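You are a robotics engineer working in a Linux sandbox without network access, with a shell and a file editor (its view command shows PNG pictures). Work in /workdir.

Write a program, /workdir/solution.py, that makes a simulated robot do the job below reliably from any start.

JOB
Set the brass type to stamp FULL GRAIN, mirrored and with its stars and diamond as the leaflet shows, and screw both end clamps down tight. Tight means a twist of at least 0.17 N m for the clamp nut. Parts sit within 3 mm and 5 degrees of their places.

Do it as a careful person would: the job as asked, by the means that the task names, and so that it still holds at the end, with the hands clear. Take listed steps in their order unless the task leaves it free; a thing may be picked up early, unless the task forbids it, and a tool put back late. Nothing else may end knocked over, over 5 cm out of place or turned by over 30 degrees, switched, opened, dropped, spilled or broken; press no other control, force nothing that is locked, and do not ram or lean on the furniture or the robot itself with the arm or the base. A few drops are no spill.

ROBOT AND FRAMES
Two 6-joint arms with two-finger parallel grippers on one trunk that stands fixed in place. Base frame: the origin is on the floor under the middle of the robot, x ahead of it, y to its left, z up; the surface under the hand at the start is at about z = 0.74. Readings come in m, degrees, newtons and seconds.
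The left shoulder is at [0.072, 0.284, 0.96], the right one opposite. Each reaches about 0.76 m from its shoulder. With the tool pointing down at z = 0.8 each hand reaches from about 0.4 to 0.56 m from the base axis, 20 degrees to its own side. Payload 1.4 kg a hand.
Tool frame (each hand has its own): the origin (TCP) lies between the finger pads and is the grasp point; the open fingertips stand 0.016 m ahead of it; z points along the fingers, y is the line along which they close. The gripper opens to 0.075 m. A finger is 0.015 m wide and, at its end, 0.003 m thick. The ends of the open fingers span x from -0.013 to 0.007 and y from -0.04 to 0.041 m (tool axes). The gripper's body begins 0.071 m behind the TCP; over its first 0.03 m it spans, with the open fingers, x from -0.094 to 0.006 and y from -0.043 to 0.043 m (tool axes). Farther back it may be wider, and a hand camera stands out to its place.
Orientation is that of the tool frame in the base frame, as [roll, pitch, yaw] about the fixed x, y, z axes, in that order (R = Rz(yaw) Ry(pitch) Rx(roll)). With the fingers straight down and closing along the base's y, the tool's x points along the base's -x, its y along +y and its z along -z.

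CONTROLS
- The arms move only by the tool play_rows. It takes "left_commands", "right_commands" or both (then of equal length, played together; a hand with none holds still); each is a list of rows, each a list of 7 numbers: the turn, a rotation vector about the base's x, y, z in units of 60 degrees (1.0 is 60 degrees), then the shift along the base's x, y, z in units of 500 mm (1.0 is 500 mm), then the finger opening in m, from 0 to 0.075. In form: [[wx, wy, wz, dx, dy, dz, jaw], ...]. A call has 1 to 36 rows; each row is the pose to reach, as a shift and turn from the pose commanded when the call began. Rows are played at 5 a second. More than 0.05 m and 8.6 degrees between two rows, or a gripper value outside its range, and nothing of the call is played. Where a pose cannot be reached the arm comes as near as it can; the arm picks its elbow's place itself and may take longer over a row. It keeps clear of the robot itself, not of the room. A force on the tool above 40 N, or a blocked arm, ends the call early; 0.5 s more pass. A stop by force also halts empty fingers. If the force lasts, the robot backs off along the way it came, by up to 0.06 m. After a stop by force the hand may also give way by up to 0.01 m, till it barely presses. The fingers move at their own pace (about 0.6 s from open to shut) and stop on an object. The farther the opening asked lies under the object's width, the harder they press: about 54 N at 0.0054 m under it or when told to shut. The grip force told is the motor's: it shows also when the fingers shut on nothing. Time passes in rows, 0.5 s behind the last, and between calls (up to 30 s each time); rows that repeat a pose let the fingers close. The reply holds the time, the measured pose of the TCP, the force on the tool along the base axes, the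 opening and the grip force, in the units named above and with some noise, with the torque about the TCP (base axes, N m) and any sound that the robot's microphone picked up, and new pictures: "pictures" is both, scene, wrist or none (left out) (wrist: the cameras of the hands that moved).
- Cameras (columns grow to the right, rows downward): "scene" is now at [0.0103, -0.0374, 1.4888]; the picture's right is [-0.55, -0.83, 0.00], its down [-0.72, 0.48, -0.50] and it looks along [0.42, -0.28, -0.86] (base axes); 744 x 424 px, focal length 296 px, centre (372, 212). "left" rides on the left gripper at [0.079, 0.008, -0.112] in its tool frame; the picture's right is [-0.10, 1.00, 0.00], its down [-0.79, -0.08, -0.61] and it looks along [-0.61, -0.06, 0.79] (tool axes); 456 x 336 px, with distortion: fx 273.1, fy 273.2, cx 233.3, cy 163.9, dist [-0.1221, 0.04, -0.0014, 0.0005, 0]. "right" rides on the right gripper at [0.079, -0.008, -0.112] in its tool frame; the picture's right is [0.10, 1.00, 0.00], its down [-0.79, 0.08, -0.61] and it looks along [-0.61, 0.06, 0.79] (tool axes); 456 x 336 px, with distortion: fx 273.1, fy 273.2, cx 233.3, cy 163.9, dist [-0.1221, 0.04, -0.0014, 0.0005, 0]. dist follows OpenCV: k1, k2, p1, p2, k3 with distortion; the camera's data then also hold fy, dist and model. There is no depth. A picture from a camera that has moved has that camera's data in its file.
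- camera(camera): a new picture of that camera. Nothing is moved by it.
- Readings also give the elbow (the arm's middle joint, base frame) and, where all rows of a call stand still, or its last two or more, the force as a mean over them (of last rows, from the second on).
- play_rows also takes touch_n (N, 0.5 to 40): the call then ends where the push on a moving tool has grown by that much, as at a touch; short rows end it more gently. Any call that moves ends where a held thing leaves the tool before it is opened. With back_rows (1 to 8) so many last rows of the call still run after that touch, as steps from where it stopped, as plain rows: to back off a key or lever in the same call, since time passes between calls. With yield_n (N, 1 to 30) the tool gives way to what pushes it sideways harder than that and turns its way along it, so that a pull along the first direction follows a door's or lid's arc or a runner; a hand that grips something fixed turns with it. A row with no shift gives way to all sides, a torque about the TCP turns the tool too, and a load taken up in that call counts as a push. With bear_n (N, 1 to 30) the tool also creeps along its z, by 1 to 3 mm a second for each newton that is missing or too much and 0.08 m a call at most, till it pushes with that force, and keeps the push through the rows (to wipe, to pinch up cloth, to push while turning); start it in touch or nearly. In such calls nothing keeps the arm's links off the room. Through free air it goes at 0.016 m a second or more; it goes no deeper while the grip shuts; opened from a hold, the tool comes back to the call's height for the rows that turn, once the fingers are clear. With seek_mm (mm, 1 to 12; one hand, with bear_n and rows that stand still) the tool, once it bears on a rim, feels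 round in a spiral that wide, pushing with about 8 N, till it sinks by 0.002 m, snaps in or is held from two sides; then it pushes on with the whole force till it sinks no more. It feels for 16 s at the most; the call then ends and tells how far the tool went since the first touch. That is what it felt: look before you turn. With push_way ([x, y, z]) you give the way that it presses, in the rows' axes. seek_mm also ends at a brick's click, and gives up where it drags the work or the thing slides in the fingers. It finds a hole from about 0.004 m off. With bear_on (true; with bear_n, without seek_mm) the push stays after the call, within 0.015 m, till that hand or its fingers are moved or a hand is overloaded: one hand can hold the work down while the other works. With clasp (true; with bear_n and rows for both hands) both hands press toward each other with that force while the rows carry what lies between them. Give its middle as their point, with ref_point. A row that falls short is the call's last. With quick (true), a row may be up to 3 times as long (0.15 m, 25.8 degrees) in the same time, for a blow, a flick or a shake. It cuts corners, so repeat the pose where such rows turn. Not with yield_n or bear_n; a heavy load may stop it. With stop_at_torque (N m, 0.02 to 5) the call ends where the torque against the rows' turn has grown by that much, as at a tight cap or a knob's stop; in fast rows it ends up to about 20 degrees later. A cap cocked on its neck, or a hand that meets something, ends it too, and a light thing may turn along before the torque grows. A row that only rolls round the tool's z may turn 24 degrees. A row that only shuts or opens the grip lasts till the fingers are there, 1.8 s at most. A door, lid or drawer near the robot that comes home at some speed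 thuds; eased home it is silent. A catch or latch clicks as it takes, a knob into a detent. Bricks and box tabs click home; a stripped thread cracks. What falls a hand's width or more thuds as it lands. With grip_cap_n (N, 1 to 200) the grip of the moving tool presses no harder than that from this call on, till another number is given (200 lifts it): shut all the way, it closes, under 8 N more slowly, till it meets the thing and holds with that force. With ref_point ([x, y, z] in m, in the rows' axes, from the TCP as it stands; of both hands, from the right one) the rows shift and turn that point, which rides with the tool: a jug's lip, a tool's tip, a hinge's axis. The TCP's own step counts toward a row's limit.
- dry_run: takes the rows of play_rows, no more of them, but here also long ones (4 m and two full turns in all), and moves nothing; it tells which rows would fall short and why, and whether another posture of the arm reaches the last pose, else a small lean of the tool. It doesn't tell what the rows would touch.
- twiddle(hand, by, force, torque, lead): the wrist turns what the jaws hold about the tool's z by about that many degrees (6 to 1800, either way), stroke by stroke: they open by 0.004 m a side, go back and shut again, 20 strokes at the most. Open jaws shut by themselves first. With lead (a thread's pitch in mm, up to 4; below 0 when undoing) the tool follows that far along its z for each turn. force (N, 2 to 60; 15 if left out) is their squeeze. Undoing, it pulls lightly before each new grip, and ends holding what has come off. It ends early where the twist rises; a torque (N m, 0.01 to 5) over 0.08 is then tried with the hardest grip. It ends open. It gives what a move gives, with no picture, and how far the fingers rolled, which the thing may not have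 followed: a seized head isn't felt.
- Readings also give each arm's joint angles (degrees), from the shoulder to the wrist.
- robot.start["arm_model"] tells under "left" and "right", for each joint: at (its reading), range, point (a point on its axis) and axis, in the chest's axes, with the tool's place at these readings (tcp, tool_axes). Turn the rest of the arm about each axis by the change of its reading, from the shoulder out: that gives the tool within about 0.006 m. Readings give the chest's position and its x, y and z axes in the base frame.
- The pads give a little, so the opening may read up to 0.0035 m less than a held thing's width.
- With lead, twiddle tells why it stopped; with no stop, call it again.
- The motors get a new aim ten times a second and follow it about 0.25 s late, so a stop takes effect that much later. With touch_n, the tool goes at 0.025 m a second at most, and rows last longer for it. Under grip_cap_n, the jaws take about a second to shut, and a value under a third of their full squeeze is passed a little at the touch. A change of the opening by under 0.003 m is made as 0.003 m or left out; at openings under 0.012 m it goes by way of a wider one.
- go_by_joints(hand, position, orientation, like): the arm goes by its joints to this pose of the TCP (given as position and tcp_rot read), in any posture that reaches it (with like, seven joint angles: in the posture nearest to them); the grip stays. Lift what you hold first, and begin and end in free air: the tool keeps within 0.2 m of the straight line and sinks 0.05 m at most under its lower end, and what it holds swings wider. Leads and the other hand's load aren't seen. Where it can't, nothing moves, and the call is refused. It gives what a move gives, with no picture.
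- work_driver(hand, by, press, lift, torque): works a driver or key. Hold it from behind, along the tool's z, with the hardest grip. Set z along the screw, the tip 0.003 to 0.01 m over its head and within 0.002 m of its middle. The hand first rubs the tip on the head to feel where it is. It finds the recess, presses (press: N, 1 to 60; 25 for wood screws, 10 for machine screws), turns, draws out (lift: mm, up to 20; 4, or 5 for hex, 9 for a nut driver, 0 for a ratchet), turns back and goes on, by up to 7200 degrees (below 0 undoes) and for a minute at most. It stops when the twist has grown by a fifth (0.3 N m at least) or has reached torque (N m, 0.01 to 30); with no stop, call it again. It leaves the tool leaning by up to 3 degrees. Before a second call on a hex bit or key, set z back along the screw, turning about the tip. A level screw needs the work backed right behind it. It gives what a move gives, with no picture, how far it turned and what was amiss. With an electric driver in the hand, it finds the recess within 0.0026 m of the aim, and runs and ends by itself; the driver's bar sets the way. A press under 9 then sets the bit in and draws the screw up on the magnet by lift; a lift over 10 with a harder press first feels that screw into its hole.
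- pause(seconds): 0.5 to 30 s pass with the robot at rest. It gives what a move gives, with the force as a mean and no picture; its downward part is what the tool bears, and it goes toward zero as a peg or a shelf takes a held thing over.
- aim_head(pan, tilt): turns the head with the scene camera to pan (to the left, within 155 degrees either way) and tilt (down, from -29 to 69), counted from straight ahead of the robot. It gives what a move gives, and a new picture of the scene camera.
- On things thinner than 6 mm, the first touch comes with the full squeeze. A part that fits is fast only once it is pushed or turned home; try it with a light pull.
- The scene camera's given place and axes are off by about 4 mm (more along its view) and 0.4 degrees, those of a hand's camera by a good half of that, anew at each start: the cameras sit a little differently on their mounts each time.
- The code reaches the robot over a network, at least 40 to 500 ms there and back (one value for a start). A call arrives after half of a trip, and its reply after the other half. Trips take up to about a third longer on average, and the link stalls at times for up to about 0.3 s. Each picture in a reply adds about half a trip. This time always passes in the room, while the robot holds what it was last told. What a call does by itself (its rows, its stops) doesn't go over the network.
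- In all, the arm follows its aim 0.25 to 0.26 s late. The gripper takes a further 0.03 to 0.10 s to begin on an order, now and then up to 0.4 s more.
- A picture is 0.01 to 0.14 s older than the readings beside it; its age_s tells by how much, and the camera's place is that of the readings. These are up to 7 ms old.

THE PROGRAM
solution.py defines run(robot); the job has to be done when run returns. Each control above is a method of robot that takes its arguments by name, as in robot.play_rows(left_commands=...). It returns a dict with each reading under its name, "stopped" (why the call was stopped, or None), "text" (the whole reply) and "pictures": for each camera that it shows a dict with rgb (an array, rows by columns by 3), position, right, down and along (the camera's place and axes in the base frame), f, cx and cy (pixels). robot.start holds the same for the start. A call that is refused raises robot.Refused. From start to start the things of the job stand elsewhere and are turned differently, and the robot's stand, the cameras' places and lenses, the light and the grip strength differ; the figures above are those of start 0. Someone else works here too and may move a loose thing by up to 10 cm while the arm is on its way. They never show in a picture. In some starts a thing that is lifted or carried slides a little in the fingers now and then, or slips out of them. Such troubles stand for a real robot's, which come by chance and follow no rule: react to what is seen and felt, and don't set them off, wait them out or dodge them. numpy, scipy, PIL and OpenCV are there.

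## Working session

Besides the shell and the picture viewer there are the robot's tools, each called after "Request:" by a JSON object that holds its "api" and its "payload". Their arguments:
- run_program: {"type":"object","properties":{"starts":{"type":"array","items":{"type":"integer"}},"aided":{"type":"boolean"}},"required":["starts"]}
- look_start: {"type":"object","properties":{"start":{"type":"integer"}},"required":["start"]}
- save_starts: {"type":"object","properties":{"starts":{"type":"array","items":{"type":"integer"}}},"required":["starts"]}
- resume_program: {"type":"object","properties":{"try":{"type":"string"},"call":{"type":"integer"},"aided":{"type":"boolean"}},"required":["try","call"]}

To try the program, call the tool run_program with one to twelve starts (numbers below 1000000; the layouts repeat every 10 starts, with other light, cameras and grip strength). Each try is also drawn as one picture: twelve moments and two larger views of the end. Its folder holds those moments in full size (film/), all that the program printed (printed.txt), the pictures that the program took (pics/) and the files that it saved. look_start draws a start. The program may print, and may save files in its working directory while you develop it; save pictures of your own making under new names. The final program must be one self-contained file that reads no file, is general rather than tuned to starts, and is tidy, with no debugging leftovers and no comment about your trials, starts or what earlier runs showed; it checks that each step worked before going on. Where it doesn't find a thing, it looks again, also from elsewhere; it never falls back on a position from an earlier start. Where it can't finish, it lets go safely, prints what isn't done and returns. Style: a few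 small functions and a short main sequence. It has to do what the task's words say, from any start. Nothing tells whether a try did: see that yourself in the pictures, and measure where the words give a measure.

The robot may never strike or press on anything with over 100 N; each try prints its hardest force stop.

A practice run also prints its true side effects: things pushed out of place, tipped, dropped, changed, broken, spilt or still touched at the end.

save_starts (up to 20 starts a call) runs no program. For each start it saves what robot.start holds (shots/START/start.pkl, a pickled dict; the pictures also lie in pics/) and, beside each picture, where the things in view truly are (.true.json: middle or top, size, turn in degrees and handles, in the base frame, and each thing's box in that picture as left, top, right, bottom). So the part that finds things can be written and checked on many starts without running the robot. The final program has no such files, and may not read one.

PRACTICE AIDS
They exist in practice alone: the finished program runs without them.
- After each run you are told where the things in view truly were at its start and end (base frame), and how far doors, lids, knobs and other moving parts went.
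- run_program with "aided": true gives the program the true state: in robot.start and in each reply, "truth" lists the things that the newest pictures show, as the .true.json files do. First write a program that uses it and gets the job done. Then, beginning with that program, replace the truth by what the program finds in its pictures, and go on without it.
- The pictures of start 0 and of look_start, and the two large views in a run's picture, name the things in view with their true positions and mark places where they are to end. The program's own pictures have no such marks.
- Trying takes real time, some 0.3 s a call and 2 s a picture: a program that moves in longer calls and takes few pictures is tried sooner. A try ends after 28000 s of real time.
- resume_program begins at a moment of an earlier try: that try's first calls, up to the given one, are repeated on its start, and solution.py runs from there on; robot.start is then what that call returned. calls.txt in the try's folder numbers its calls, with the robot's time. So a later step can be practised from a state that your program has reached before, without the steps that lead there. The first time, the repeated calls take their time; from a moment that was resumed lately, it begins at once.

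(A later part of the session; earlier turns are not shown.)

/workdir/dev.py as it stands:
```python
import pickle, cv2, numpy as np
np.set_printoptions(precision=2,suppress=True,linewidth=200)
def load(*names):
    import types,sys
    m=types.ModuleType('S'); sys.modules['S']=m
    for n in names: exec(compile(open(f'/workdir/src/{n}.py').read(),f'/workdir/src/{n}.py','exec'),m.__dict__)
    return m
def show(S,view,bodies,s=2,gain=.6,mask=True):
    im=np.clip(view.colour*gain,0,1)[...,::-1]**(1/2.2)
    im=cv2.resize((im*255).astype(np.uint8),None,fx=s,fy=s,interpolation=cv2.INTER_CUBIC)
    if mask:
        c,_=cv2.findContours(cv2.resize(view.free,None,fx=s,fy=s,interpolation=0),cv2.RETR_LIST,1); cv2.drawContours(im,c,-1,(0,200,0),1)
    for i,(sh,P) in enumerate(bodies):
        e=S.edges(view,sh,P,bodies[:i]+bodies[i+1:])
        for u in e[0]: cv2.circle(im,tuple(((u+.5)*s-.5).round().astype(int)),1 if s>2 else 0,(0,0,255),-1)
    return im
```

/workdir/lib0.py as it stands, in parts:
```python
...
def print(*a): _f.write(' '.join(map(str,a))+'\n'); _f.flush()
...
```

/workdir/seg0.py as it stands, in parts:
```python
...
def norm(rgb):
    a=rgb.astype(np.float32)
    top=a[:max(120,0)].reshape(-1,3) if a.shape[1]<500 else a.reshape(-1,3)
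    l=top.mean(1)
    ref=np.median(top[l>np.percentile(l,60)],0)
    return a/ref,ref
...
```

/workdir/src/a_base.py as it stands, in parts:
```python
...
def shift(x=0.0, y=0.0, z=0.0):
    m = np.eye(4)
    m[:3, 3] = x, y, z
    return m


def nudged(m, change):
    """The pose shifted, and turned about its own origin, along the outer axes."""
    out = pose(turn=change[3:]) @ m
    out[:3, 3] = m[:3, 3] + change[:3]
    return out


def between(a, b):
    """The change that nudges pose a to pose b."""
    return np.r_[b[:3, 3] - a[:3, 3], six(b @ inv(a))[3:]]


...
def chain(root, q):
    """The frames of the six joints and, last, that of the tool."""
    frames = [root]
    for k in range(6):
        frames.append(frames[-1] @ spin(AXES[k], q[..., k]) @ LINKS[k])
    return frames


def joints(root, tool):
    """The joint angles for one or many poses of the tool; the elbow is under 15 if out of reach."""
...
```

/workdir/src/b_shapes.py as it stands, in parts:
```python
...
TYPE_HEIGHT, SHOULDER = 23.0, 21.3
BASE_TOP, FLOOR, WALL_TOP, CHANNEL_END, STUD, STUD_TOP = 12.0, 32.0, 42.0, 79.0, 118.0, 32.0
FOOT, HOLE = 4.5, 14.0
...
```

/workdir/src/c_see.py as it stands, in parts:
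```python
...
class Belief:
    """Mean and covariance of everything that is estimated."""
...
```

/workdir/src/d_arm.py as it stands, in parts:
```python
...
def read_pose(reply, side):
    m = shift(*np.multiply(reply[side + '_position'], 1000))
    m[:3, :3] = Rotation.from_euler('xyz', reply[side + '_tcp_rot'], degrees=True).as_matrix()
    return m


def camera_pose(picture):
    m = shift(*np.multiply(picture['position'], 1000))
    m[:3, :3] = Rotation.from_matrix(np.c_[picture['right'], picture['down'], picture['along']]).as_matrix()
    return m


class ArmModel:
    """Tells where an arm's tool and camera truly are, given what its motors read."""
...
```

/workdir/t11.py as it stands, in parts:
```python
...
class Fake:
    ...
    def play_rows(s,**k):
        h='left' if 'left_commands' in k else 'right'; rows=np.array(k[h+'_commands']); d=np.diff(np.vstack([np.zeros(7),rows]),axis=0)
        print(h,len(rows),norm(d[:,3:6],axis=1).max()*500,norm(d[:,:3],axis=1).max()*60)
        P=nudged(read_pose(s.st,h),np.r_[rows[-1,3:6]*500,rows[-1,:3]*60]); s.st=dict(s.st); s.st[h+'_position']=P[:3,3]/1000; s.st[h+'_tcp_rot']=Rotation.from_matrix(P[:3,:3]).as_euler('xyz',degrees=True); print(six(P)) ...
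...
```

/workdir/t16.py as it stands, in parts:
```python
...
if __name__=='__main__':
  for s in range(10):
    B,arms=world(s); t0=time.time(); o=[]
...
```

```bash
cd /workdir && cat > t22.py <<'EOF'
from dev import *
import sys
S=load('a_base','b_shapes','c_see','d_arm'); globals().update({k:v for k,v in vars(S).items() if k[0]!='_'})
C=pickle.load(open(f'runs/{sys.argv[1]}/calls.pkl','rb'))
for i,(n,k,r) in enumerate(C):
    for t in r.get('truth') or ():
        if t['foot_top_z'][0]>.765 and n=='camera' and i in (75,77,79,82,128,134,136): print(i,t['name'],t['centre'],t['yaw'],t['tilt'],t['foot_top_z'])
cmd={h:read_pose(C[0][2],h) for h in('left','right')}; root={h:shift(60,300*s,960) for h,s in(('left',1),('right',-1))}
prev={h:joints(root[h],cmd[h]) for h in cmd}
for i,(n,k,r) in enumerate(C):
    if n!='play_rows': continue
    h='left' if 'left_commands' in k else 'right'; rows=np.array(k[h+'_commands']); row=rows[-1]
    cmd[h]=nudged(cmd[h],np.r_[row[3:6]*500,row[:3]*60])
    R=read_pose(r,h); q=joints(root[h],R)
    if r['stopped']: print('stop'); cmd[h]=R@np.eye(4) if 'measured' in r['stopped'] else cmd[h]
    if 43<i<100: print(i,h[0],len(rows),'dq',q-prev[h],'e',joints(root[h],cmd[h])-q,'xyz',between(R,cmd[h])[:3])
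    prev[h]=q
EOF
python3 t22.py 017_start1
```

```text
75 star type [0.471, -0.038, 0.795] 91.0 1 [0.783, 0.807]
77 star type [0.47, -0.039, 0.786] 91.0 1 [0.774, 0.798]
79 star type [0.47, -0.044, 0.786] 92.0 0 [0.774, 0.797]
82 star type [0.47, -0.044, 0.786] 92.0 0 [0.774, 0.797]
128 letter f type [0.471, -0.025, 0.83] -90.0 1 [0.818, 0.842]
128 star type [0.47, -0.044, 0.786] 92.0 0 [0.774, 0.797]
134 letter f type [0.471, -0.026, 0.797] -90.0 0 [0.785, 0.808]
134 star type [0.47, -0.044, 0.786] 92.0 0 [0.774, 0.797]
136 letter f type [0.47, -0.027, 0.793] -91.0 0 [0.781, 0.805]
136 star type [0.47, -0.044, 0.786] 92.0 0 [0.774, 0.797]
44 l 2 dq [-3.65  4.45 -5.34 -1.25 -0.85  1.3 ] e [ 0.05  0.5  -0.69  0.14 -0.41  0.5 ] xyz [ 0.87 -0.9  -1.07]
46 l 3 dq [ 0.12  1.41  3.77 -4.93 -0.74  0.14] e [ 0.02  0.63 -0.58 -0.09 -0.05  0.56] xyz [ 1.38 -0.45 -2.77]
47 l 1 dq [ 0.01  0.49 -0.24 -0.15  0.11  0.42] e [-0.04  0.28 -0.32 -0.12  0.23  0.16] xyz [ 1.16 -0.42 -0.82]
48 l 1 dq [-0.02  0.03 -0.33  0.05  0.19 -0.22] e [-0.08 -0.1   0.28 -0.19  0.32 -0.03] xyz [-0.16  0.2  -0.46]
49 l 1 dq [-0.02 -0.39  1.19 -0.27 -0.03 -0.02] e [-0.09 -0.07 -0.33  0.03  0.44 -0.2 ] xyz [ 1.42 -0.88  2.62]
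51 l 2 dq [-0.05  1.67  0.24 -2.58  0.24 -0.06] e [ 0.04  0.31  0.04 -0.36  0.27 -0.11] xyz [ 0.83  0.76 -2.92]
52 l 1 dq [ 0.03  0.03  1.57 -1.52  0.06 -0.04] e [ 0.11  0.69 -1.15  0.73  0.04 -0.02] xyz [ 1.27  0.66 -1.5 ]
53 l 1 dq [ 0.1   0.77 -2.13  1.5  -0.13  0.1 ] e [ 0.07  0.3  -0.19  0.29 -0.05 -0.04] xyz [-0.57  1.19 -2.45]
54 l 1 dq [-0.01 -0.09  1.26 -0.35 -0.01 -0.05] e [ 0.05 -0.02 -0.44  0.17 -0.12 -0.02] xyz [ 1.36 -0.8   2.67]
56 l 1 dq [ 0.08 -0.68  0.19 -0.24  0.01 -0.04] e [-0.01  0.15 -0.73  0.35 -0.11  0.17] xyz [ 1.22 -1.21  2.24]
57 l 1 dq [ 0.01  0.42 -1.45  0.67 -0.22  0.27] e [-0.08 -0.08  0.44 -0.16  0.1   0.08] xyz [-1.34  0.3  -1.65]
58 l 1 dq [-0.19 -0.19  1.84 -0.58  0.29 -0.07] e [ 0.02 -0.1  -0.25 -0.1   0.    0.06] xyz [ 1.75 -0.89  2.67]
59 l 1 dq [ 0.14  0.   -1.16  0.02 -0.01 -0.05] e [-0.02 -0.1   0.22 -0.09 -0.1   0.08] xyz [-0.66 -0.14 -0.15]
60 l 2 dq [ 0.01  0.02 -0.07  0.05 -0.    0.  ] e [-0.03 -0.12  0.29 -0.13 -0.1   0.08] xyz [-0.76 -0.14 -0.25]
61 l 1 dq [-0.03 -1.92 -1.18  3.51 -0.    0.04] e [ 0.03 -0.17 -0.4   0.2  -0.12  0.06] xyz [ 1.25 -0.86  3.88]
63 l 1 dq [ 0.11 -1.56 -4.87  6.34 -0.03 -0.  ] e [-0.04 -0.63  0.42 -0.15 -0.07  0.08] xyz [-0.16 -0.62  4.3 ]
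64 l 6 dq [  2.58 -19.64  30.97  -0.18 -20.28  33.92] e [-0.01 -0.03 -0.44  0.18 -0.25  0.57] xyz [ 1.19 -1.42  2.68]
66 l 2 dq [-0.21  2.04  1.02 -2.65  0.38  0.81] e [-0.18  0.27  0.07 -0.7   0.53  0.2 ] xyz [ 1.59 -1.13 -2.37]
68 l 1 dq [ 0.04  0.46  3.08 -4.87 -0.15 -0.55] e [ 0.01  0.06  0.4  -0.92 -0.29 -0.18] xyz [ 0.38 -1.24 -1.24]
70 l 1 dq [ 0.01  0.05 -0.27  0.17 -0.24 -0.09] e [-0.02  0.16 -0.01 -0.14 -0.3  -0.16] xyz [-0.61 -0.89 -0.88]
72 l 1 dq [-0.2   0.29 -0.91  1.06  0.33  0.14] e [-0.14  0.13 -0.02  0.14  0.26 -0.36] xyz [-1.24 -0.05 -1.42]
74 l 1 dq [-0.4  -0.1   0.08  0.27  1.04 -0.36] e [-0.14  0.22 -0.3   0.44  0.24 -0.26] xyz [-1.13 -0.18 -1.09]
76 l 8 dq [-0.19  1.03  0.38 -1.24  0.13 -0.15] e [-0.11  0.32 -0.31  0.31  0.35 -0.21] xyz [-0.4   0.16 -1.86]
78 l 5 dq [-0.53  0.75 -1.37  0.47  0.53 -0.81] e [-0.08  0.28  0.19 -0.23  0.39  0.15] xyz [-0.35  0.81 -3.59]
80 l 2 dq [-0.13 -0.09  0.29 -0.08  0.18  0.11] e [ 0.05  0.37 -0.1  -0.15  0.21  0.04] xyz [ 0.85  0.71 -2.79]
81 l 3 dq [-0.05 -1.86 -2.78  4.77  0.02  0.02] e [ 0.13 -0.22 -0.01  0.24  0.17  0.05] xyz [0.84 1.52 1.59]
83 l 36 dq [  4.56 -13.14  11.89   9.05  38.17 -70.07] e [ 0.03  0.12 -0.1  -0.33  0.38 -0.16] xyz [ 2.15  0.16 -0.17]
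84 l 4 dq [-15.93  11.53  -7.12  -9.29   2.78  -6.31] e [-0.05 -0.55  1.17 -0.99  0.26 -0.12] xyz [-0.62  0.97 -0.32]
86 l 2 dq [-0.16  1.57  3.47 -5.38  0.22 -0.15] e [-0.   -0.18  0.62 -0.42  0.11 -0.46] xyz [-0.89  0.93 -1.14]
87 l 1 dq [ 0.01  0.33 -0.22  0.1  -0.04 -0.22] e [ 0.01 -0.2   0.37  0.01 -0.02 -0.54] xyz [-1.23  0.81 -0.11]
88 l 1 dq [-0.01  0.18 -0.58  0.62 -0.03 -0.25] e [ 0.03 -0.41  0.7  -0.18 -0.13 -0.37] xyz [-1.68  1.27  0.11]
90 l 2 dq [ 0.05  2.02  2.05 -4.1  -0.24  0.05] e [-0.1   0.11  0.03 -0.04  0.   -0.16] xyz [-0.89 -0.42 -0.99]
91 l 1 dq [-0.07  0.49 -0.54  0.21  0.06 -0.1 ] e [-0.13  0.07 -0.04 -0.11  0.06  0.19] xyz [-0.3  -0.87 -0.25]
92 l 1 dq [-0.03  0.08 -0.43  0.09 -0.04  0.22] e [-0.13 -0.06  0.32 -0.27  0.15  0.33] xyz [-0.91  0.29 -0.79]
93 l 1 dq [-0.11 -0.12  0.33 -0.12  0.11  0.33] e [-0.01 -0.06  0.36 -0.31  0.13  0.13] xyz [-0.31  0.87 -0.92]
95 l 2 dq [ 0.12 -0.03  0.19 -0.08 -0.06  0.  ] e [-0.13 -0.03  0.17 -0.23  0.19  0.13] xyz [-0.41 -0.33 -0.32]
96 l 1 dq [-0.09 -2.37 -1.31  3.82  0.03 -0.02] e [-0.01 -0.33  0.19 -0.09  0.15  0.18] xyz [0.44 0.19 1.98]
98 l 2 dq [ 0.14 -4.28 -3.25  7.52 -0.02  0.04] e [ 0.01 -0.11 -0.44  0.36  0.05  0.23] xyz [ 0.96 -0.51  2.86]
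99 l 5 dq [ -3.08 -25.1   40.8  -18.63  -9.81  24.18] e [-0.11  0.12 -0.46 -0.2   0.13  0.17] xyz [ 2.17 -2.81  1.62]
stop
stop
```

```bash
cd /workdir && sed -i 's/= 12.0, 32.0, 42.0, 79.0/= 12.0, 34.0, 42.0, 79.0/' src/b_shapes.py && cat src/a_base.py > solution.py && cat >> solution.py <<'EOF'
import pickle
np.set_printoptions(precision=2, suppress=True, linewidth=200)
def read_pose(reply, side):
    m = shift(*np.multiply(reply[side + '_position'], 1000))
    m[:3, :3] = Rotation.from_euler('xyz', reply[side + '_tcp_rot'], degrees=True).as_matrix()
    return m
def run(robot):
    side = 'left' if robot.start['left_opening'] < .05 else 'right'
    root = shift(60, 300 if side == 'left' else -300, 960); out = open('out.txt', 'w')
    st = dict(r=robot.start)
    def R(): return read_pose(st['r'], side)
    def Q(): return np.array(st['r'][side + '_joint angles'])[[0, 1, 3, 4, 5, 6]]
    def play(poses):
        rows = [np.r_[c[3:] / 60, c[:3] / 500, 0].tolist() for c in (between(R(), p) for p in poses)]
        st['r'] = robot.play_rows(**{side + '_commands': rows})
    fk = lambda q: chain(root, q)[-1]
    play([shift(z=10 * k) @ R() for k in range(1, 4)])
    way = np.array([1, 1, -1, 1, 1, 1.]); total = np.zeros(6); q0 = joints(root, R())
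    for s in [1] * 4 + [-1] * 8 + [1] * 4:
        q = joints(root, R()); play([fk(q + s * way * .3 * k / 4) for k in (1, 2, 3, 4, 4)]); total += s * way * .3
        print('sweep', s, (total - (joints(root, R()) - q0)) * way, file=out)
    a = joints(root, R()); st['r'] = robot.pause(seconds=3); print('creep', joints(root, R()) - a, file=out)
    centre = R(); rng = np.random.default_rng(0); D = np.array([.12, .3, .3, .3, .3, .3]) * way
    def smooth(n): return [(1 - np.cos(np.pi * k / n)) / 2 for k in range(1, n + 1)]
    methods = {'1row': ([1], [0]), '4row': (smooth(4), [0] * 4), '8row': (smooth(8), [0] * 8),
               'dfast': (smooth(3) + [1] * 7, [0, 0, 0, 1.2, -1.1, .9, -.7, .5, -.3, 0]),
               'dslow': (smooth(3) + [1] * 13, [0, 0, 0, 1.2, 1.2, -1.1, -1.1, .9, .9, -.7, -.7, .5, .5, -.3, -.3, 0]),
               'dslow2': (smooth(3) + [1] * 15, [0, 0, 0, 1.5, 0, -1.3, 0, 1.1, 0, -.9, 0, .7, 0, -.5, 0, .3, 0, 0])}
    for name, (ramp, dither) in methods.items():
        errs = []
        for k in range(8):
            T = shift(*rng.uniform(-3, 3, 3)) @ centre; q, qt = joints(root, R()), joints(root, T)
            play([fk(q + (qt - q) * a + D * d) for a, d in zip(ramp, dither)]); errs.append(between(T, R()))
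        print(name, 'rms', np.sqrt(np.mean(np.square(errs[1:]), 0)), 'max', np.abs(errs[1:]).max(0)[:3], file=out)
EOF
```

```text
(no output)
```

Request:
{"api": "resume_program", "payload": {"try": "017_start1", "call": 65, "aided": true}}

```text
start 1: the program ran to its end; ended at 269 s after 66 calls; force stops 0; side effects: ty is still touched; picture: runs/018_start1/film.png
truly, at the start (base frame, m): star type middle [0.559, 0.121, 0.752], turned 118.0 degrees; letter f type middle [0.428, -0.053, 0.752], turned 165.0 degrees; letter u type middle [0.369, -0.027, 0.752], turned -67.0 degrees; letter l type middle [0.479, -0.405, 0.752], turned 83.0 degrees; letter l type middle [0.624, -0.21, 0.752], turned 116.0 degrees; diamond type middle [0.603, -0.175, 0.752], turned 95.0 degrees; letter g type middle [0.409, -0.403, 0.752], turned -113.0 degrees; letter r type middle [0.388, 0.117, 0.752], turned 91.0 degrees; letter a type middle [0.37, 0.048, 0.752], turned -52.0 degrees; letter i type middle [0.281, -0.154, 0.752], turned 62.0 degrees; letter n type middle [0.571, 0.009, 0.752], turned 63.0 degrees; star type middle [0.551, -0.079, 0.752], turned 126.0 degrees; end clamp middle [0.36, 0.261, 0.757], turned -14.0 degrees; end clamp middle [0.625, -0.045, 0.757], turned -169.0 degrees; clamp nut middle [0.448, 0.222, 0.751], turned -60.0 degrees; clamp nut middle [0.626, -0.124, 0.751], turned -42.0 degrees
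truly, at the end (base frame, m): star type middle [0.559, 0.121, 0.752], turned 118.0 degrees; letter f type middle [0.428, -0.053, 0.752], turned 165.0 degrees; letter u type middle [0.369, -0.027, 0.752], turned -67.0 degrees; letter l type middle [0.479, -0.405, 0.752], turned 83.0 degrees; letter l type middle [0.624, -0.21, 0.752], turned 116.0 degrees; diamond type middle [0.603, -0.175, 0.752], turned 95.0 degrees; letter g type middle [0.409, -0.403, 0.752], turned -113.0 degrees; letter r type middle [0.388, 0.117, 0.752], turned 91.0 degrees; letter a type middle [0.37, 0.048, 0.752], turned -52.0 degrees; letter i type middle [0.281, -0.154, 0.752], turned 62.0 degrees; star type middle [0.472, -0.038, 0.863], turned 91.0 degrees; end clamp middle [0.36, 0.261, 0.757], turned -14.0 degrees; end clamp middle [0.625, -0.045, 0.757], turned -169.0 degrees; clamp nut middle [0.448, 0.222, 0.751], turned -60.0 degrees; clamp nut middle [0.626, -0.124, 0.751], turned -42.0 degrees; letter o type middle [0.438, -0.184, 0.761], turned -90.0 degrees
```

Request:
{"api": "resume_program", "payload": {"try": "017_start1", "call": 128, "aided": true}}

```text
start 1: the program ran to its end; ended at 350 s after 66 calls; force stops 0; side effects: ty is still touched; picture: runs/019_start1/film.png
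truly, at the start (base frame, m): star type middle [0.559, 0.121, 0.752], turned 118.0 degrees; letter f type middle [0.428, -0.053, 0.752], turned 165.0 degrees; letter u type middle [0.369, -0.027, 0.752], turned -67.0 degrees; letter l type middle [0.479, -0.405, 0.752], turned 83.0 degrees; letter l type middle [0.624, -0.21, 0.752], turned 116.0 degrees; diamond type middle [0.603, -0.175, 0.752], turned 95.0 degrees; letter g type middle [0.409, -0.403, 0.752], turned -113.0 degrees; letter r type middle [0.388, 0.117, 0.752], turned 91.0 degrees; letter a type middle [0.37, 0.048, 0.752], turned -52.0 degrees; letter i type middle [0.281, -0.154, 0.752], turned 62.0 degrees; letter n type middle [0.571, 0.009, 0.752], turned 63.0 degrees; star type middle [0.551, -0.079, 0.752], turned 126.0 degrees; end clamp middle [0.36, 0.261, 0.757], turned -14.0 degrees; end clamp middle [0.625, -0.045, 0.757], turned -169.0 degrees; clamp nut middle [0.448, 0.222, 0.751], turned -60.0 degrees; clamp nut middle [0.626, -0.124, 0.751], turned -42.0 degrees
truly, at the end (base frame, m): star type middle [0.559, 0.121, 0.752], turned 118.0 degrees; letter f type middle [0.471, -0.025, 0.83], turned -90.0 degrees; letter u type middle [0.369, -0.027, 0.752], turned -67.0 degrees; letter l type middle [0.479, -0.405, 0.752], turned 83.0 degrees; letter l type middle [0.624, -0.21, 0.752], turned 116.0 degrees; diamond type middle [0.603, -0.175, 0.752], turned 95.0 degrees; letter g type middle [0.409, -0.403, 0.752], turned -113.0 degrees; letter r type middle [0.388, 0.117, 0.752], turned 91.0 degrees; letter a type middle [0.37, 0.048, 0.752], turned -52.0 degrees; letter i type middle [0.281, -0.154, 0.752], turned 62.0 degrees; letter n type middle [0.571, 0.009, 0.752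], turned 63.0 degrees; star type middle [0.47, -0.044, 0.786], turned 92.0 degrees; end clamp middle [0.36, 0.261, 0.757], turned -14.0 degrees; end clamp middle [0.625, -0.045, 0.757], turned -169.0 degrees; clamp nut middle [0.448, 0.222, 0.751], turned -60.0 degrees; clamp nut middle [0.626, -0.124, 0.751], turned -42.0 degrees
```

```bash
cd /workdir && ls runs | tail -3; cat runs/018*/out.txt runs/019*/out.txt
```

```text
017_start1
018_start1
019_start1
sweep 1 [-0.07  0.19  0.25  0.35  0.29 -0.07]
sweep 1 [ 0.01  0.23 -0.02  0.13  0.23  0.26]
sweep 1 [-0.11  0.51  0.58  0.56  0.52  0.23]
sweep 1 [-0.2   0.41  0.53  0.42  0.53  0.15]
sweep -1 [-0.15  0.23  0.61  0.34  0.26 -0.38]
sweep -1 [-0.04  0.39  1.04  0.49 -0.05 -0.42]
sweep -1 [-0.02  0.29  0.55  0.22 -0.28 -0.49]
sweep -1 [-0.09 -0.01  0.26 -0.03 -0.05 -0.45]
sweep -1 [-0.01  0.01  0.26  0.   -0.35 -0.44]
sweep -1 [-0.04  0.14  0.63  0.42 -0.34 -0.3 ]
sweep -1 [-0.19 -0.03  0.51  0.26 -0.02 -0.52]
sweep -1 [-0.04  0.23  0.78  0.51 -0.06 -0.52]
sweep 1 [-0.06 -0.01 -0.42 -0.14  0.22 -0.31]
sweep 1 [ 0.04  0.22 -0.1   0.07  0.12 -0.02]
sweep 1 [-0.07  0.41  0.39  0.47  0.44  0.02]
sweep 1 [-0.09  0.25  0.26  0.35  0.41 -0.07]
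creep [ 0.01  0.04 -0.1   0.06 -0.01  0.01]
1row rms [1.15 0.51 2.41 0.19 0.28 0.12] max [2.26 0.82 3.48]
4row rms [1.38 0.95 1.91 0.23 0.33 0.09] max [2.33 1.57 3.75]
8row rms [1.35 0.94 2.44 0.35 0.33 0.11] max [2.4  1.47 4.24]
dfast rms [0.9  0.91 2.08 0.17 0.21 0.15] max [1.61 1.49 3.17]
dslow rms [0.89 0.88 1.98 0.13 0.17 0.06] max [1.5  1.52 2.89]
dslow2 rms [0.92 0.7  1.41 0.16 0.12 0.07] max [1.33 1.39 2.33]
sweep 1 [-0.24 -0.4  -0.29 -0.18  0.22 -0.34]
sweep 1 [-0.2  -0.24 -0.35 -0.2   0.52 -0.3 ]
sweep 1 [-0.   -0.26 -0.25  0.01  0.43 -0.1 ]
sweep 1 [-0.03  0.03 -0.21  0.07  0.52 -0.23]
sweep -1 [-0.04 -0.49 -0.68 -0.27  0.22 -0.54]
sweep -1 [ 0.05 -0.5  -0.64 -0.42  0.02 -0.75]
sweep -1 [-0.16 -0.36 -0.37 -0.4   0.12 -0.66]
sweep -1 [ 0.01 -0.68 -0.49 -0.6  -0.17 -0.69]
sweep -1 [-0.23 -0.63 -0.67 -0.71  0.12 -0.73]
sweep -1 [-0.15 -0.76 -0.6  -0.72 -0.09 -0.86]
sweep -1 [-0.24 -0.21 -0.3  -0.24 -0.04 -0.85]
sweep -1 [-0.19 -0.3  -0.48 -0.53 -0.25 -0.79]
sweep 1 [-0.24 -0.32 -0.31 -0.23  0.16 -0.54]
sweep 1 [-0.11 -0.24 -0.25 -0.08  0.17 -0.42]
sweep 1 [-0.34 -0.06 -0.19  0.21  0.47 -0.64]
sweep 1 [-0.34 -0.2  -0.34 -0.11  0.6  -0.44]
creep [ 0.02 -0.07  0.03 -0.05  0.    0.02]
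1row rms [1.29 0.83 0.91 0.16 0.1  0.25] max [1.8  1.6  1.78]
4row rms [1.17 0.55 1.01 0.18 0.18 0.39] max [2.25 1.21 1.56]
8row rms [0.8  0.59 0.88 0.06 0.12 0.42] max [1.54 0.95 1.53]
dfast rms [0.43 0.22 0.4  0.16 0.14 0.13] max [0.55 0.38 0.77]
dslow rms [0.45 0.33 0.47 0.1  0.08 0.08] max [0.83 0.52 0.61]
dslow2 rms [0.59 0.48 0.52 0.11 0.2  0.18] max [0.95 1.01 0.75]
```

```bash
cd /workdir && python3 - <<'EOF'
s=open('solution.py').read()
a=s.index("    for s in [1] * 4"); b=s.index("    centre = R()")
s=s[:a]+"    print(Q(), file=out)\n"+s[b:]
a=s.index("    methods = {"); b=s.index("    for name, (ramp")
s=s[:a]+'''    def dith(amp, n, hold=1, lead=3): return smooth(lead) + [1] * (n * hold + 1), [0] * lead + [amp * (-1) ** k * (1 - k / n) for k in range(n) for _ in range(hold)] + [0]
    def dith0(amp, n): return smooth(4) + [1] * (n - 3), [amp * (-1) ** k * (1 - k / n) for k in range(n)] + [0]
    methods = {'f1.5x10': dith(1.5, 10), 'f2.5x10': dith(2.5, 10), 'f2x18': dith(2, 18), 'o2x12': dith0(2, 12), 's1.5x8x3': dith(1.5, 8, 3)}
'''+s[b:]
s=s.replace("[.12, .3, .3, .3, .3, .3]","[.05, .25, .25, .3, .3, .3]").replace("range(8):","range(10):")
s=s.replace("T = shift(*rng.uniform(-3, 3, 3)) @ centre;","T = shift(*rng.uniform(-3, 3, 3)) @ centre if k % 2 == 0 else T;")
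s=s.replace("'max', np.abs(errs[1:]).max(0)[:3]","'norms', norm(np.array(errs)[:, :3], axis=1)")
open('solution.py','w').write(s)
EOF
```

```text
(no output)
```

Request:
{"api": "resume_program", "payload": {"try": "017_start1", "call": 65, "aided": true}}

```text
start 1: the program ran to its end; ended at 332 s after 51 calls; force stops 0; side effects: ty is still touched; picture: runs/020_start1/film.png
truly, at the start (base frame, m): star type middle [0.559, 0.121, 0.752], turned 118.0 degrees; letter f type middle [0.428, -0.053, 0.752], turned 165.0 degrees; letter u type middle [0.369, -0.027, 0.752], turned -67.0 degrees; letter l type middle [0.479, -0.405, 0.752], turned 83.0 degrees; letter l type middle [0.624, -0.21, 0.752], turned 116.0 degrees; diamond type middle [0.603, -0.175, 0.752], turned 95.0 degrees; letter g type middle [0.409, -0.403, 0.752], turned -113.0 degrees; letter r type middle [0.388, 0.117, 0.752], turned 91.0 degrees; letter a type middle [0.37, 0.048, 0.752], turned -52.0 degrees; letter i type middle [0.281, -0.154, 0.752], turned 62.0 degrees; letter n type middle [0.571, 0.009, 0.752], turned 63.0 degrees; star type middle [0.551, -0.079, 0.752], turned 126.0 degrees; end clamp middle [0.36, 0.261, 0.757], turned -14.0 degrees; end clamp middle [0.625, -0.045, 0.757], turned -169.0 degrees; clamp nut middle [0.448, 0.222, 0.751], turned -60.0 degrees; clamp nut middle [0.626, -0.124, 0.751], turned -42.0 degrees
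truly, at the end (base frame, m): star type middle [0.559, 0.121, 0.752], turned 118.0 degrees; letter f type middle [0.428, -0.053, 0.752], turned 165.0 degrees; letter u type middle [0.369, -0.027, 0.752], turned -67.0 degrees; letter l type middle [0.479, -0.405, 0.752], turned 83.0 degrees; letter l type middle [0.624, -0.21, 0.752], turned 116.0 degrees; diamond type middle [0.603, -0.175, 0.752], turned 95.0 degrees; letter g type middle [0.409, -0.403, 0.752], turned -113.0 degrees; letter r type middle [0.388, 0.117, 0.752], turned 91.0 degrees; letter a type middle [0.37, 0.048, 0.752], turned -52.0 degrees; letter i type middle [0.281, -0.154, 0.752], turned 62.0 degrees; star type middle [0.471, -0.035, 0.862], turned 91.0 degrees; end clamp middle [0.36, 0.261, 0.757], turned -14.0 degrees; end clamp middle [0.625, -0.045, 0.757], turned -169.0 degrees; clamp nut middle [0.448, 0.222, 0.751], turned -60.0 degrees; clamp nut middle [0.626, -0.124, 0.751], turned -42.0 degrees; letter o type middle [0.438, -0.184, 0.761], turned -90.0 degrees
```

Request:
{"api": "resume_program", "payload": {"try": "017_start1", "call": 128, "aided": true}}

```text
start 1: the program ran to its end; ended at 413 s after 51 calls; force stops 0; side effects: ty is still touched; picture: runs/021_start1/film.png
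truly, at the start (base frame, m): star type middle [0.559, 0.121, 0.752], turned 118.0 degrees; letter f type middle [0.428, -0.053, 0.752], turned 165.0 degrees; letter u type middle [0.369, -0.027, 0.752], turned -67.0 degrees; letter l type middle [0.479, -0.405, 0.752], turned 83.0 degrees; letter l type middle [0.624, -0.21, 0.752], turned 116.0 degrees; diamond type middle [0.603, -0.175, 0.752], turned 95.0 degrees; letter g type middle [0.409, -0.403, 0.752], turned -113.0 degrees; letter r type middle [0.388, 0.117, 0.752], turned 91.0 degrees; letter a type middle [0.37, 0.048, 0.752], turned -52.0 degrees; letter i type middle [0.281, -0.154, 0.752], turned 62.0 degrees; letter n type middle [0.571, 0.009, 0.752], turned 63.0 degrees; star type middle [0.551, -0.079, 0.752], turned 126.0 degrees; end clamp middle [0.36, 0.261, 0.757], turned -14.0 degrees; end clamp middle [0.625, -0.045, 0.757], turned -169.0 degrees; clamp nut middle [0.448, 0.222, 0.751], turned -60.0 degrees; clamp nut middle [0.626, -0.124, 0.751], turned -42.0 degrees
truly, at the end (base frame, m): star type middle [0.559, 0.121, 0.752], turned 118.0 degrees; letter f type middle [0.471, -0.025, 0.83], turned -90.0 degrees; letter u type middle [0.369, -0.027, 0.752], turned -67.0 degrees; letter l type middle [0.479, -0.405, 0.752], turned 83.0 degrees; letter g type middle [0.409, -0.403, 0.752], turned -113.0 degrees; letter r type middle [0.388, 0.117, 0.752], turned 91.0 degrees; letter a type middle [0.37, 0.048, 0.752], turned -52.0 degrees; letter n type middle [0.571, 0.009, 0.752], turned 63.0 degrees; star type middle [0.47, -0.044, 0.786], turned 92.0 degrees; end clamp middle [0.36, 0.261, 0.757], turned -14.0 degrees; end clamp middle [0.625, -0.045, 0.757], turned -169.0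 degrees; clamp nut middle [0.448, 0.222, 0.751], turned -60.0 degrees; type board middle [0.5, -0.215, 0.746], turned -90.0 degrees; leaflet middle [0.794, 0.037, 0.873], turned -86.0 degrees; painted tab middle [0.432, 0.438, 0.757], turned -85.0 degrees; painted tab middle [0.432, 0.476, 0.757], turned -81.0 degrees
```

```bash
cd /workdir && cat runs/020*/out.txt runs/021*/out.txt
```

```text
[ 33.1  44.7  67.6  42.8  59.1 -45.7]
f1.5x10 rms [0.98 0.68 1.6  0.17 0.28 0.12] norms [2.25 1.11 4.19 1.01 2.93 1.61 1.64 0.52 1.03 0.9 ]
f2.5x10 rms [0.45 0.86 0.96 0.11 0.13 0.15] norms [2.29 1.23 1.11 0.48 0.77 2.45 1.7  1.73 0.87 0.75]
f2x18 rms [0.93 0.72 1.41 0.14 0.18 0.08] norms [1.29 0.89 1.95 0.7  3.25 2.1  1.7  2.08 1.47 0.88]
o2x12 rms [0.61 0.89 1.39 0.16 0.19 0.12] norms [3.04 1.3  3.02 3.61 0.49 1.36 0.56 0.86 0.7  0.46]
s1.5x8x3 rms [0.69 0.59 1.95 0.15 0.2  0.18] norms [1.68 2.82 0.89 0.55 2.43 2.45 2.01 1.59 3.45 1.46]
[-31.1  -5.4 100.6  84.9  91.2   2.9]
f1.5x10 rms [0.43 0.44 0.49 0.14 0.09 0.12] norms [1.03 0.91 1.07 0.79 0.99 0.91 0.26 0.38 0.71 0.66]
f2.5x10 rms [0.37 0.3  0.25 0.05 0.14 0.09] norms [0.21 0.6  0.33 0.85 0.76 0.13 0.34 0.51 0.37 0.54]
f2x18 rms [0.43 0.35 0.35 0.15 0.08 0.13] norms [0.21 0.51 0.57 0.74 0.95 0.63 0.53 0.29 0.82 0.6 ]
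o2x12 rms [0.5  0.36 0.29 0.1  0.1  0.14] norms [0.78 0.28 0.28 0.72 1.11 0.82 0.37 0.71 0.41 0.88]
s1.5x8x3 rms [0.29 0.46 0.36 0.14 0.12 0.16] norms [0.69 0.49 0.43 0.62 0.33 0.83 1.   0.39 0.64 0.84]
```

```bash
cd /workdir && python3 - <<'EOF'
from dev import *
S=load('a_base','b_shapes','c_see','d_arm'); globals().update({k:v for k,v in vars(S).items() if k[0]!='_'})
C=pickle.load(open('runs/017_start1/calls.pkl','rb'))
print(C[45][2].keys())
for i,(n,k,r) in enumerate(C):
    if n=='camera' and i>40 and k['camera']!='scene':
        h=k['camera']; A=ArmModel(Belief(),h); p=r['pictures'][h]
        print(i,h[0],round(r.get('time',0)-C[i-1][2]['time'],1),between(read_pose(C[i-1][2],h),camera_pose(p)@inv(A.nominal_mount))[:3],p.get('age_s'),end=' | ' if i%2 else '\n')
EOF
```

```text
dict_keys(['stopped', 'text', 'taken', 'truth', 'pictures'])
42 l -88.9 [-0.07  0.55  0.31] 0.047
45 l -100.0 [-0.16  0.03  0.56] 0.052 | 50 l -104.6 [-0.46  0.91 -0.3 ] 0.039
55 l -108.8 [-0.46  0.49  0.11] 0.034 | 62 l -114.8 [-0.02  0.25  0.59] 0.028
65 l -118.3 [-0.45  0.49  0.15] 0.05 | 67 l -120.0 [-0.15  0.57  0.3 ] 0.049 | 69 l -121.5 [-0.34  0.48  0.21] 0.022 | 71 l -123.0 [0.08 0.29 0.53] 0.039 | 73 l -124.5 [-0.25  0.49  0.13] 0.019 | 75 l -126.0 [-0.11  0.39 -0.05] 0.039 | 77 l -128.9 [-0.18  0.4   0.05] 0.024 | 79 l -131.4 [-0.17  0.71  0.28] 0.029 | 82 l -134.6 [-0.4   0.52  0.2 ] 0.026
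85 l -150.8 [-0.22 -0.05  0.49] 0.022 | 89 l -154.1 [-0.38  0.38  0.24] 0.035 | 94 l -158.1 [-0.15  0.53  0.35] 0.037
97 l -162.1 [0.36 0.32 0.63] 0.04 | 101 l -166.3 [-0.19  0.44  0.41] 0.029 | 106 l -172.2 [-0.27  0.45  0.27] 0.043
110 r -181.3 [ 0.54  0.26 -0.08] 0.03
115 r -185.2 [0.84 0.07 0.09] 0.023 | 118 r -187.6 [ 0.58 -0.08 -0.03] 0.039
125 r -193.4 [ 0.68 -0.05 -0.13] 0.041 | 128 r -199.2 [ 0.98 -0.15 -0.19] 0.039
130 r -200.7 [0.25 0.05 0.18] 0.026
132 r -202.3 [ 0.17 -0.45 -0.82] 0.026
134 r -203.7 [ 0.68 -0.12 -0.02] 0.05
136 r -206.0 [ 0.86 -0.02 -0.09] 0.026
```

```bash
cd /workdir && python3 - <<'EOF'
from dev import *
S=load('a_base','b_shapes','c_see','d_arm'); globals().update({k:v for k,v in vars(S).items() if k[0]!='_'})
for run in '017_start1','013_start3','013_start4','013_start6','012_start0':
  C=pickle.load(open(f'runs/{run}/calls.pkl','rb'))
  for h in 'left','right':
    A=ArmModel(Belief(),h)
    D=[between(A.nominal_mount,inv(read_pose(C[i-1][2],h))@camera_pose(r['pictures'][h])) for i,(n,k,r) in enumerate(C) if n=='camera' and k['camera']==h]
    print(run,h,len(D),np.median(D,0),np.std(D,0), between(A.nominal_mount,inv(read_pose(C[0][2],h))@camera_pose(C[0][2]['pictures'][h])))
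EOF
```

```text
017_start1 left 25 [ 0.21  0.1  -0.37  0.01 -0.06 -0.  ] [0.34 0.27 0.19 0.03 0.03 0.03] [ 0.17  0.36 -0.1   0.08 -0.07 -0.02]
017_start1 right 20 [ 0.16 -0.42  0.15  0.01 -0.03 -0.  ] [0.41 0.51 0.26 0.05 0.04 0.05] [-0.56 -0.04  0.22 -0.03 -0.    0.03]
013_start3 left 5 [ 0.25 -0.08  0.   -0.04 -0.1  -0.01] [0.29 0.33 0.35 0.1  0.11 0.04] [ 0.45  0.26  0.05  0.02 -0.19  0.02]
013_start3 right 14 [-0.22 -0.14  0.4   0.07 -0.07 -0.04] [0.34 0.45 0.33 0.05 0.08 0.05] [-0.31  1.04 -0.03  0.03 -0.13 -0.01]
013_start4 left 3 [-0.18 -0.13 -0.02  0.02 -0.04  0.03] [0.22 0.07 0.17 0.02 0.02 0.01] [-0.18 -0.46 -0.18 -0.04 -0.08  0.06]
013_start4 right 13 [ 0.44 -0.45  0.02 -0.03 -0.01  0.04] [0.51 0.5  0.28 0.06 0.07 0.02] [ 0.77 -0.01  0.2  -0.07 -0.02  0.07]
013_start6 left 4 [ 0.11  0.19 -0.24 -0.02 -0.06 -0.03] [0.5  0.19 0.19 0.05 0.   0.02] [-0.05  0.23 -0.03 -0.04 -0.02  0.02]
013_start6 right 15 [ 0.22 -0.41  0.09 -0.04 -0.04 -0.  ] [0.73 0.54 0.22 0.06 0.1  0.04] [-0.86 -0.39 -0.01  0.03 -0.01 -0.03]
012_start0 left 6 [ 0.03 -0.16  0.04 -0.05 -0.03 -0.04] [0.21 0.21 0.22 0.04 0.06 0.07] [-0.05 -0.08 -0.57  0.02 -0.01 -0.07]
012_start0 right 62 [ 0.21  0.46  0.03 -0.06 -0.07 -0.08] [0.42 0.5  0.29 0.05 0.05 0.06] [ 0.45  0.61  0.09 -0.07 -0.01 -0.04]
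```

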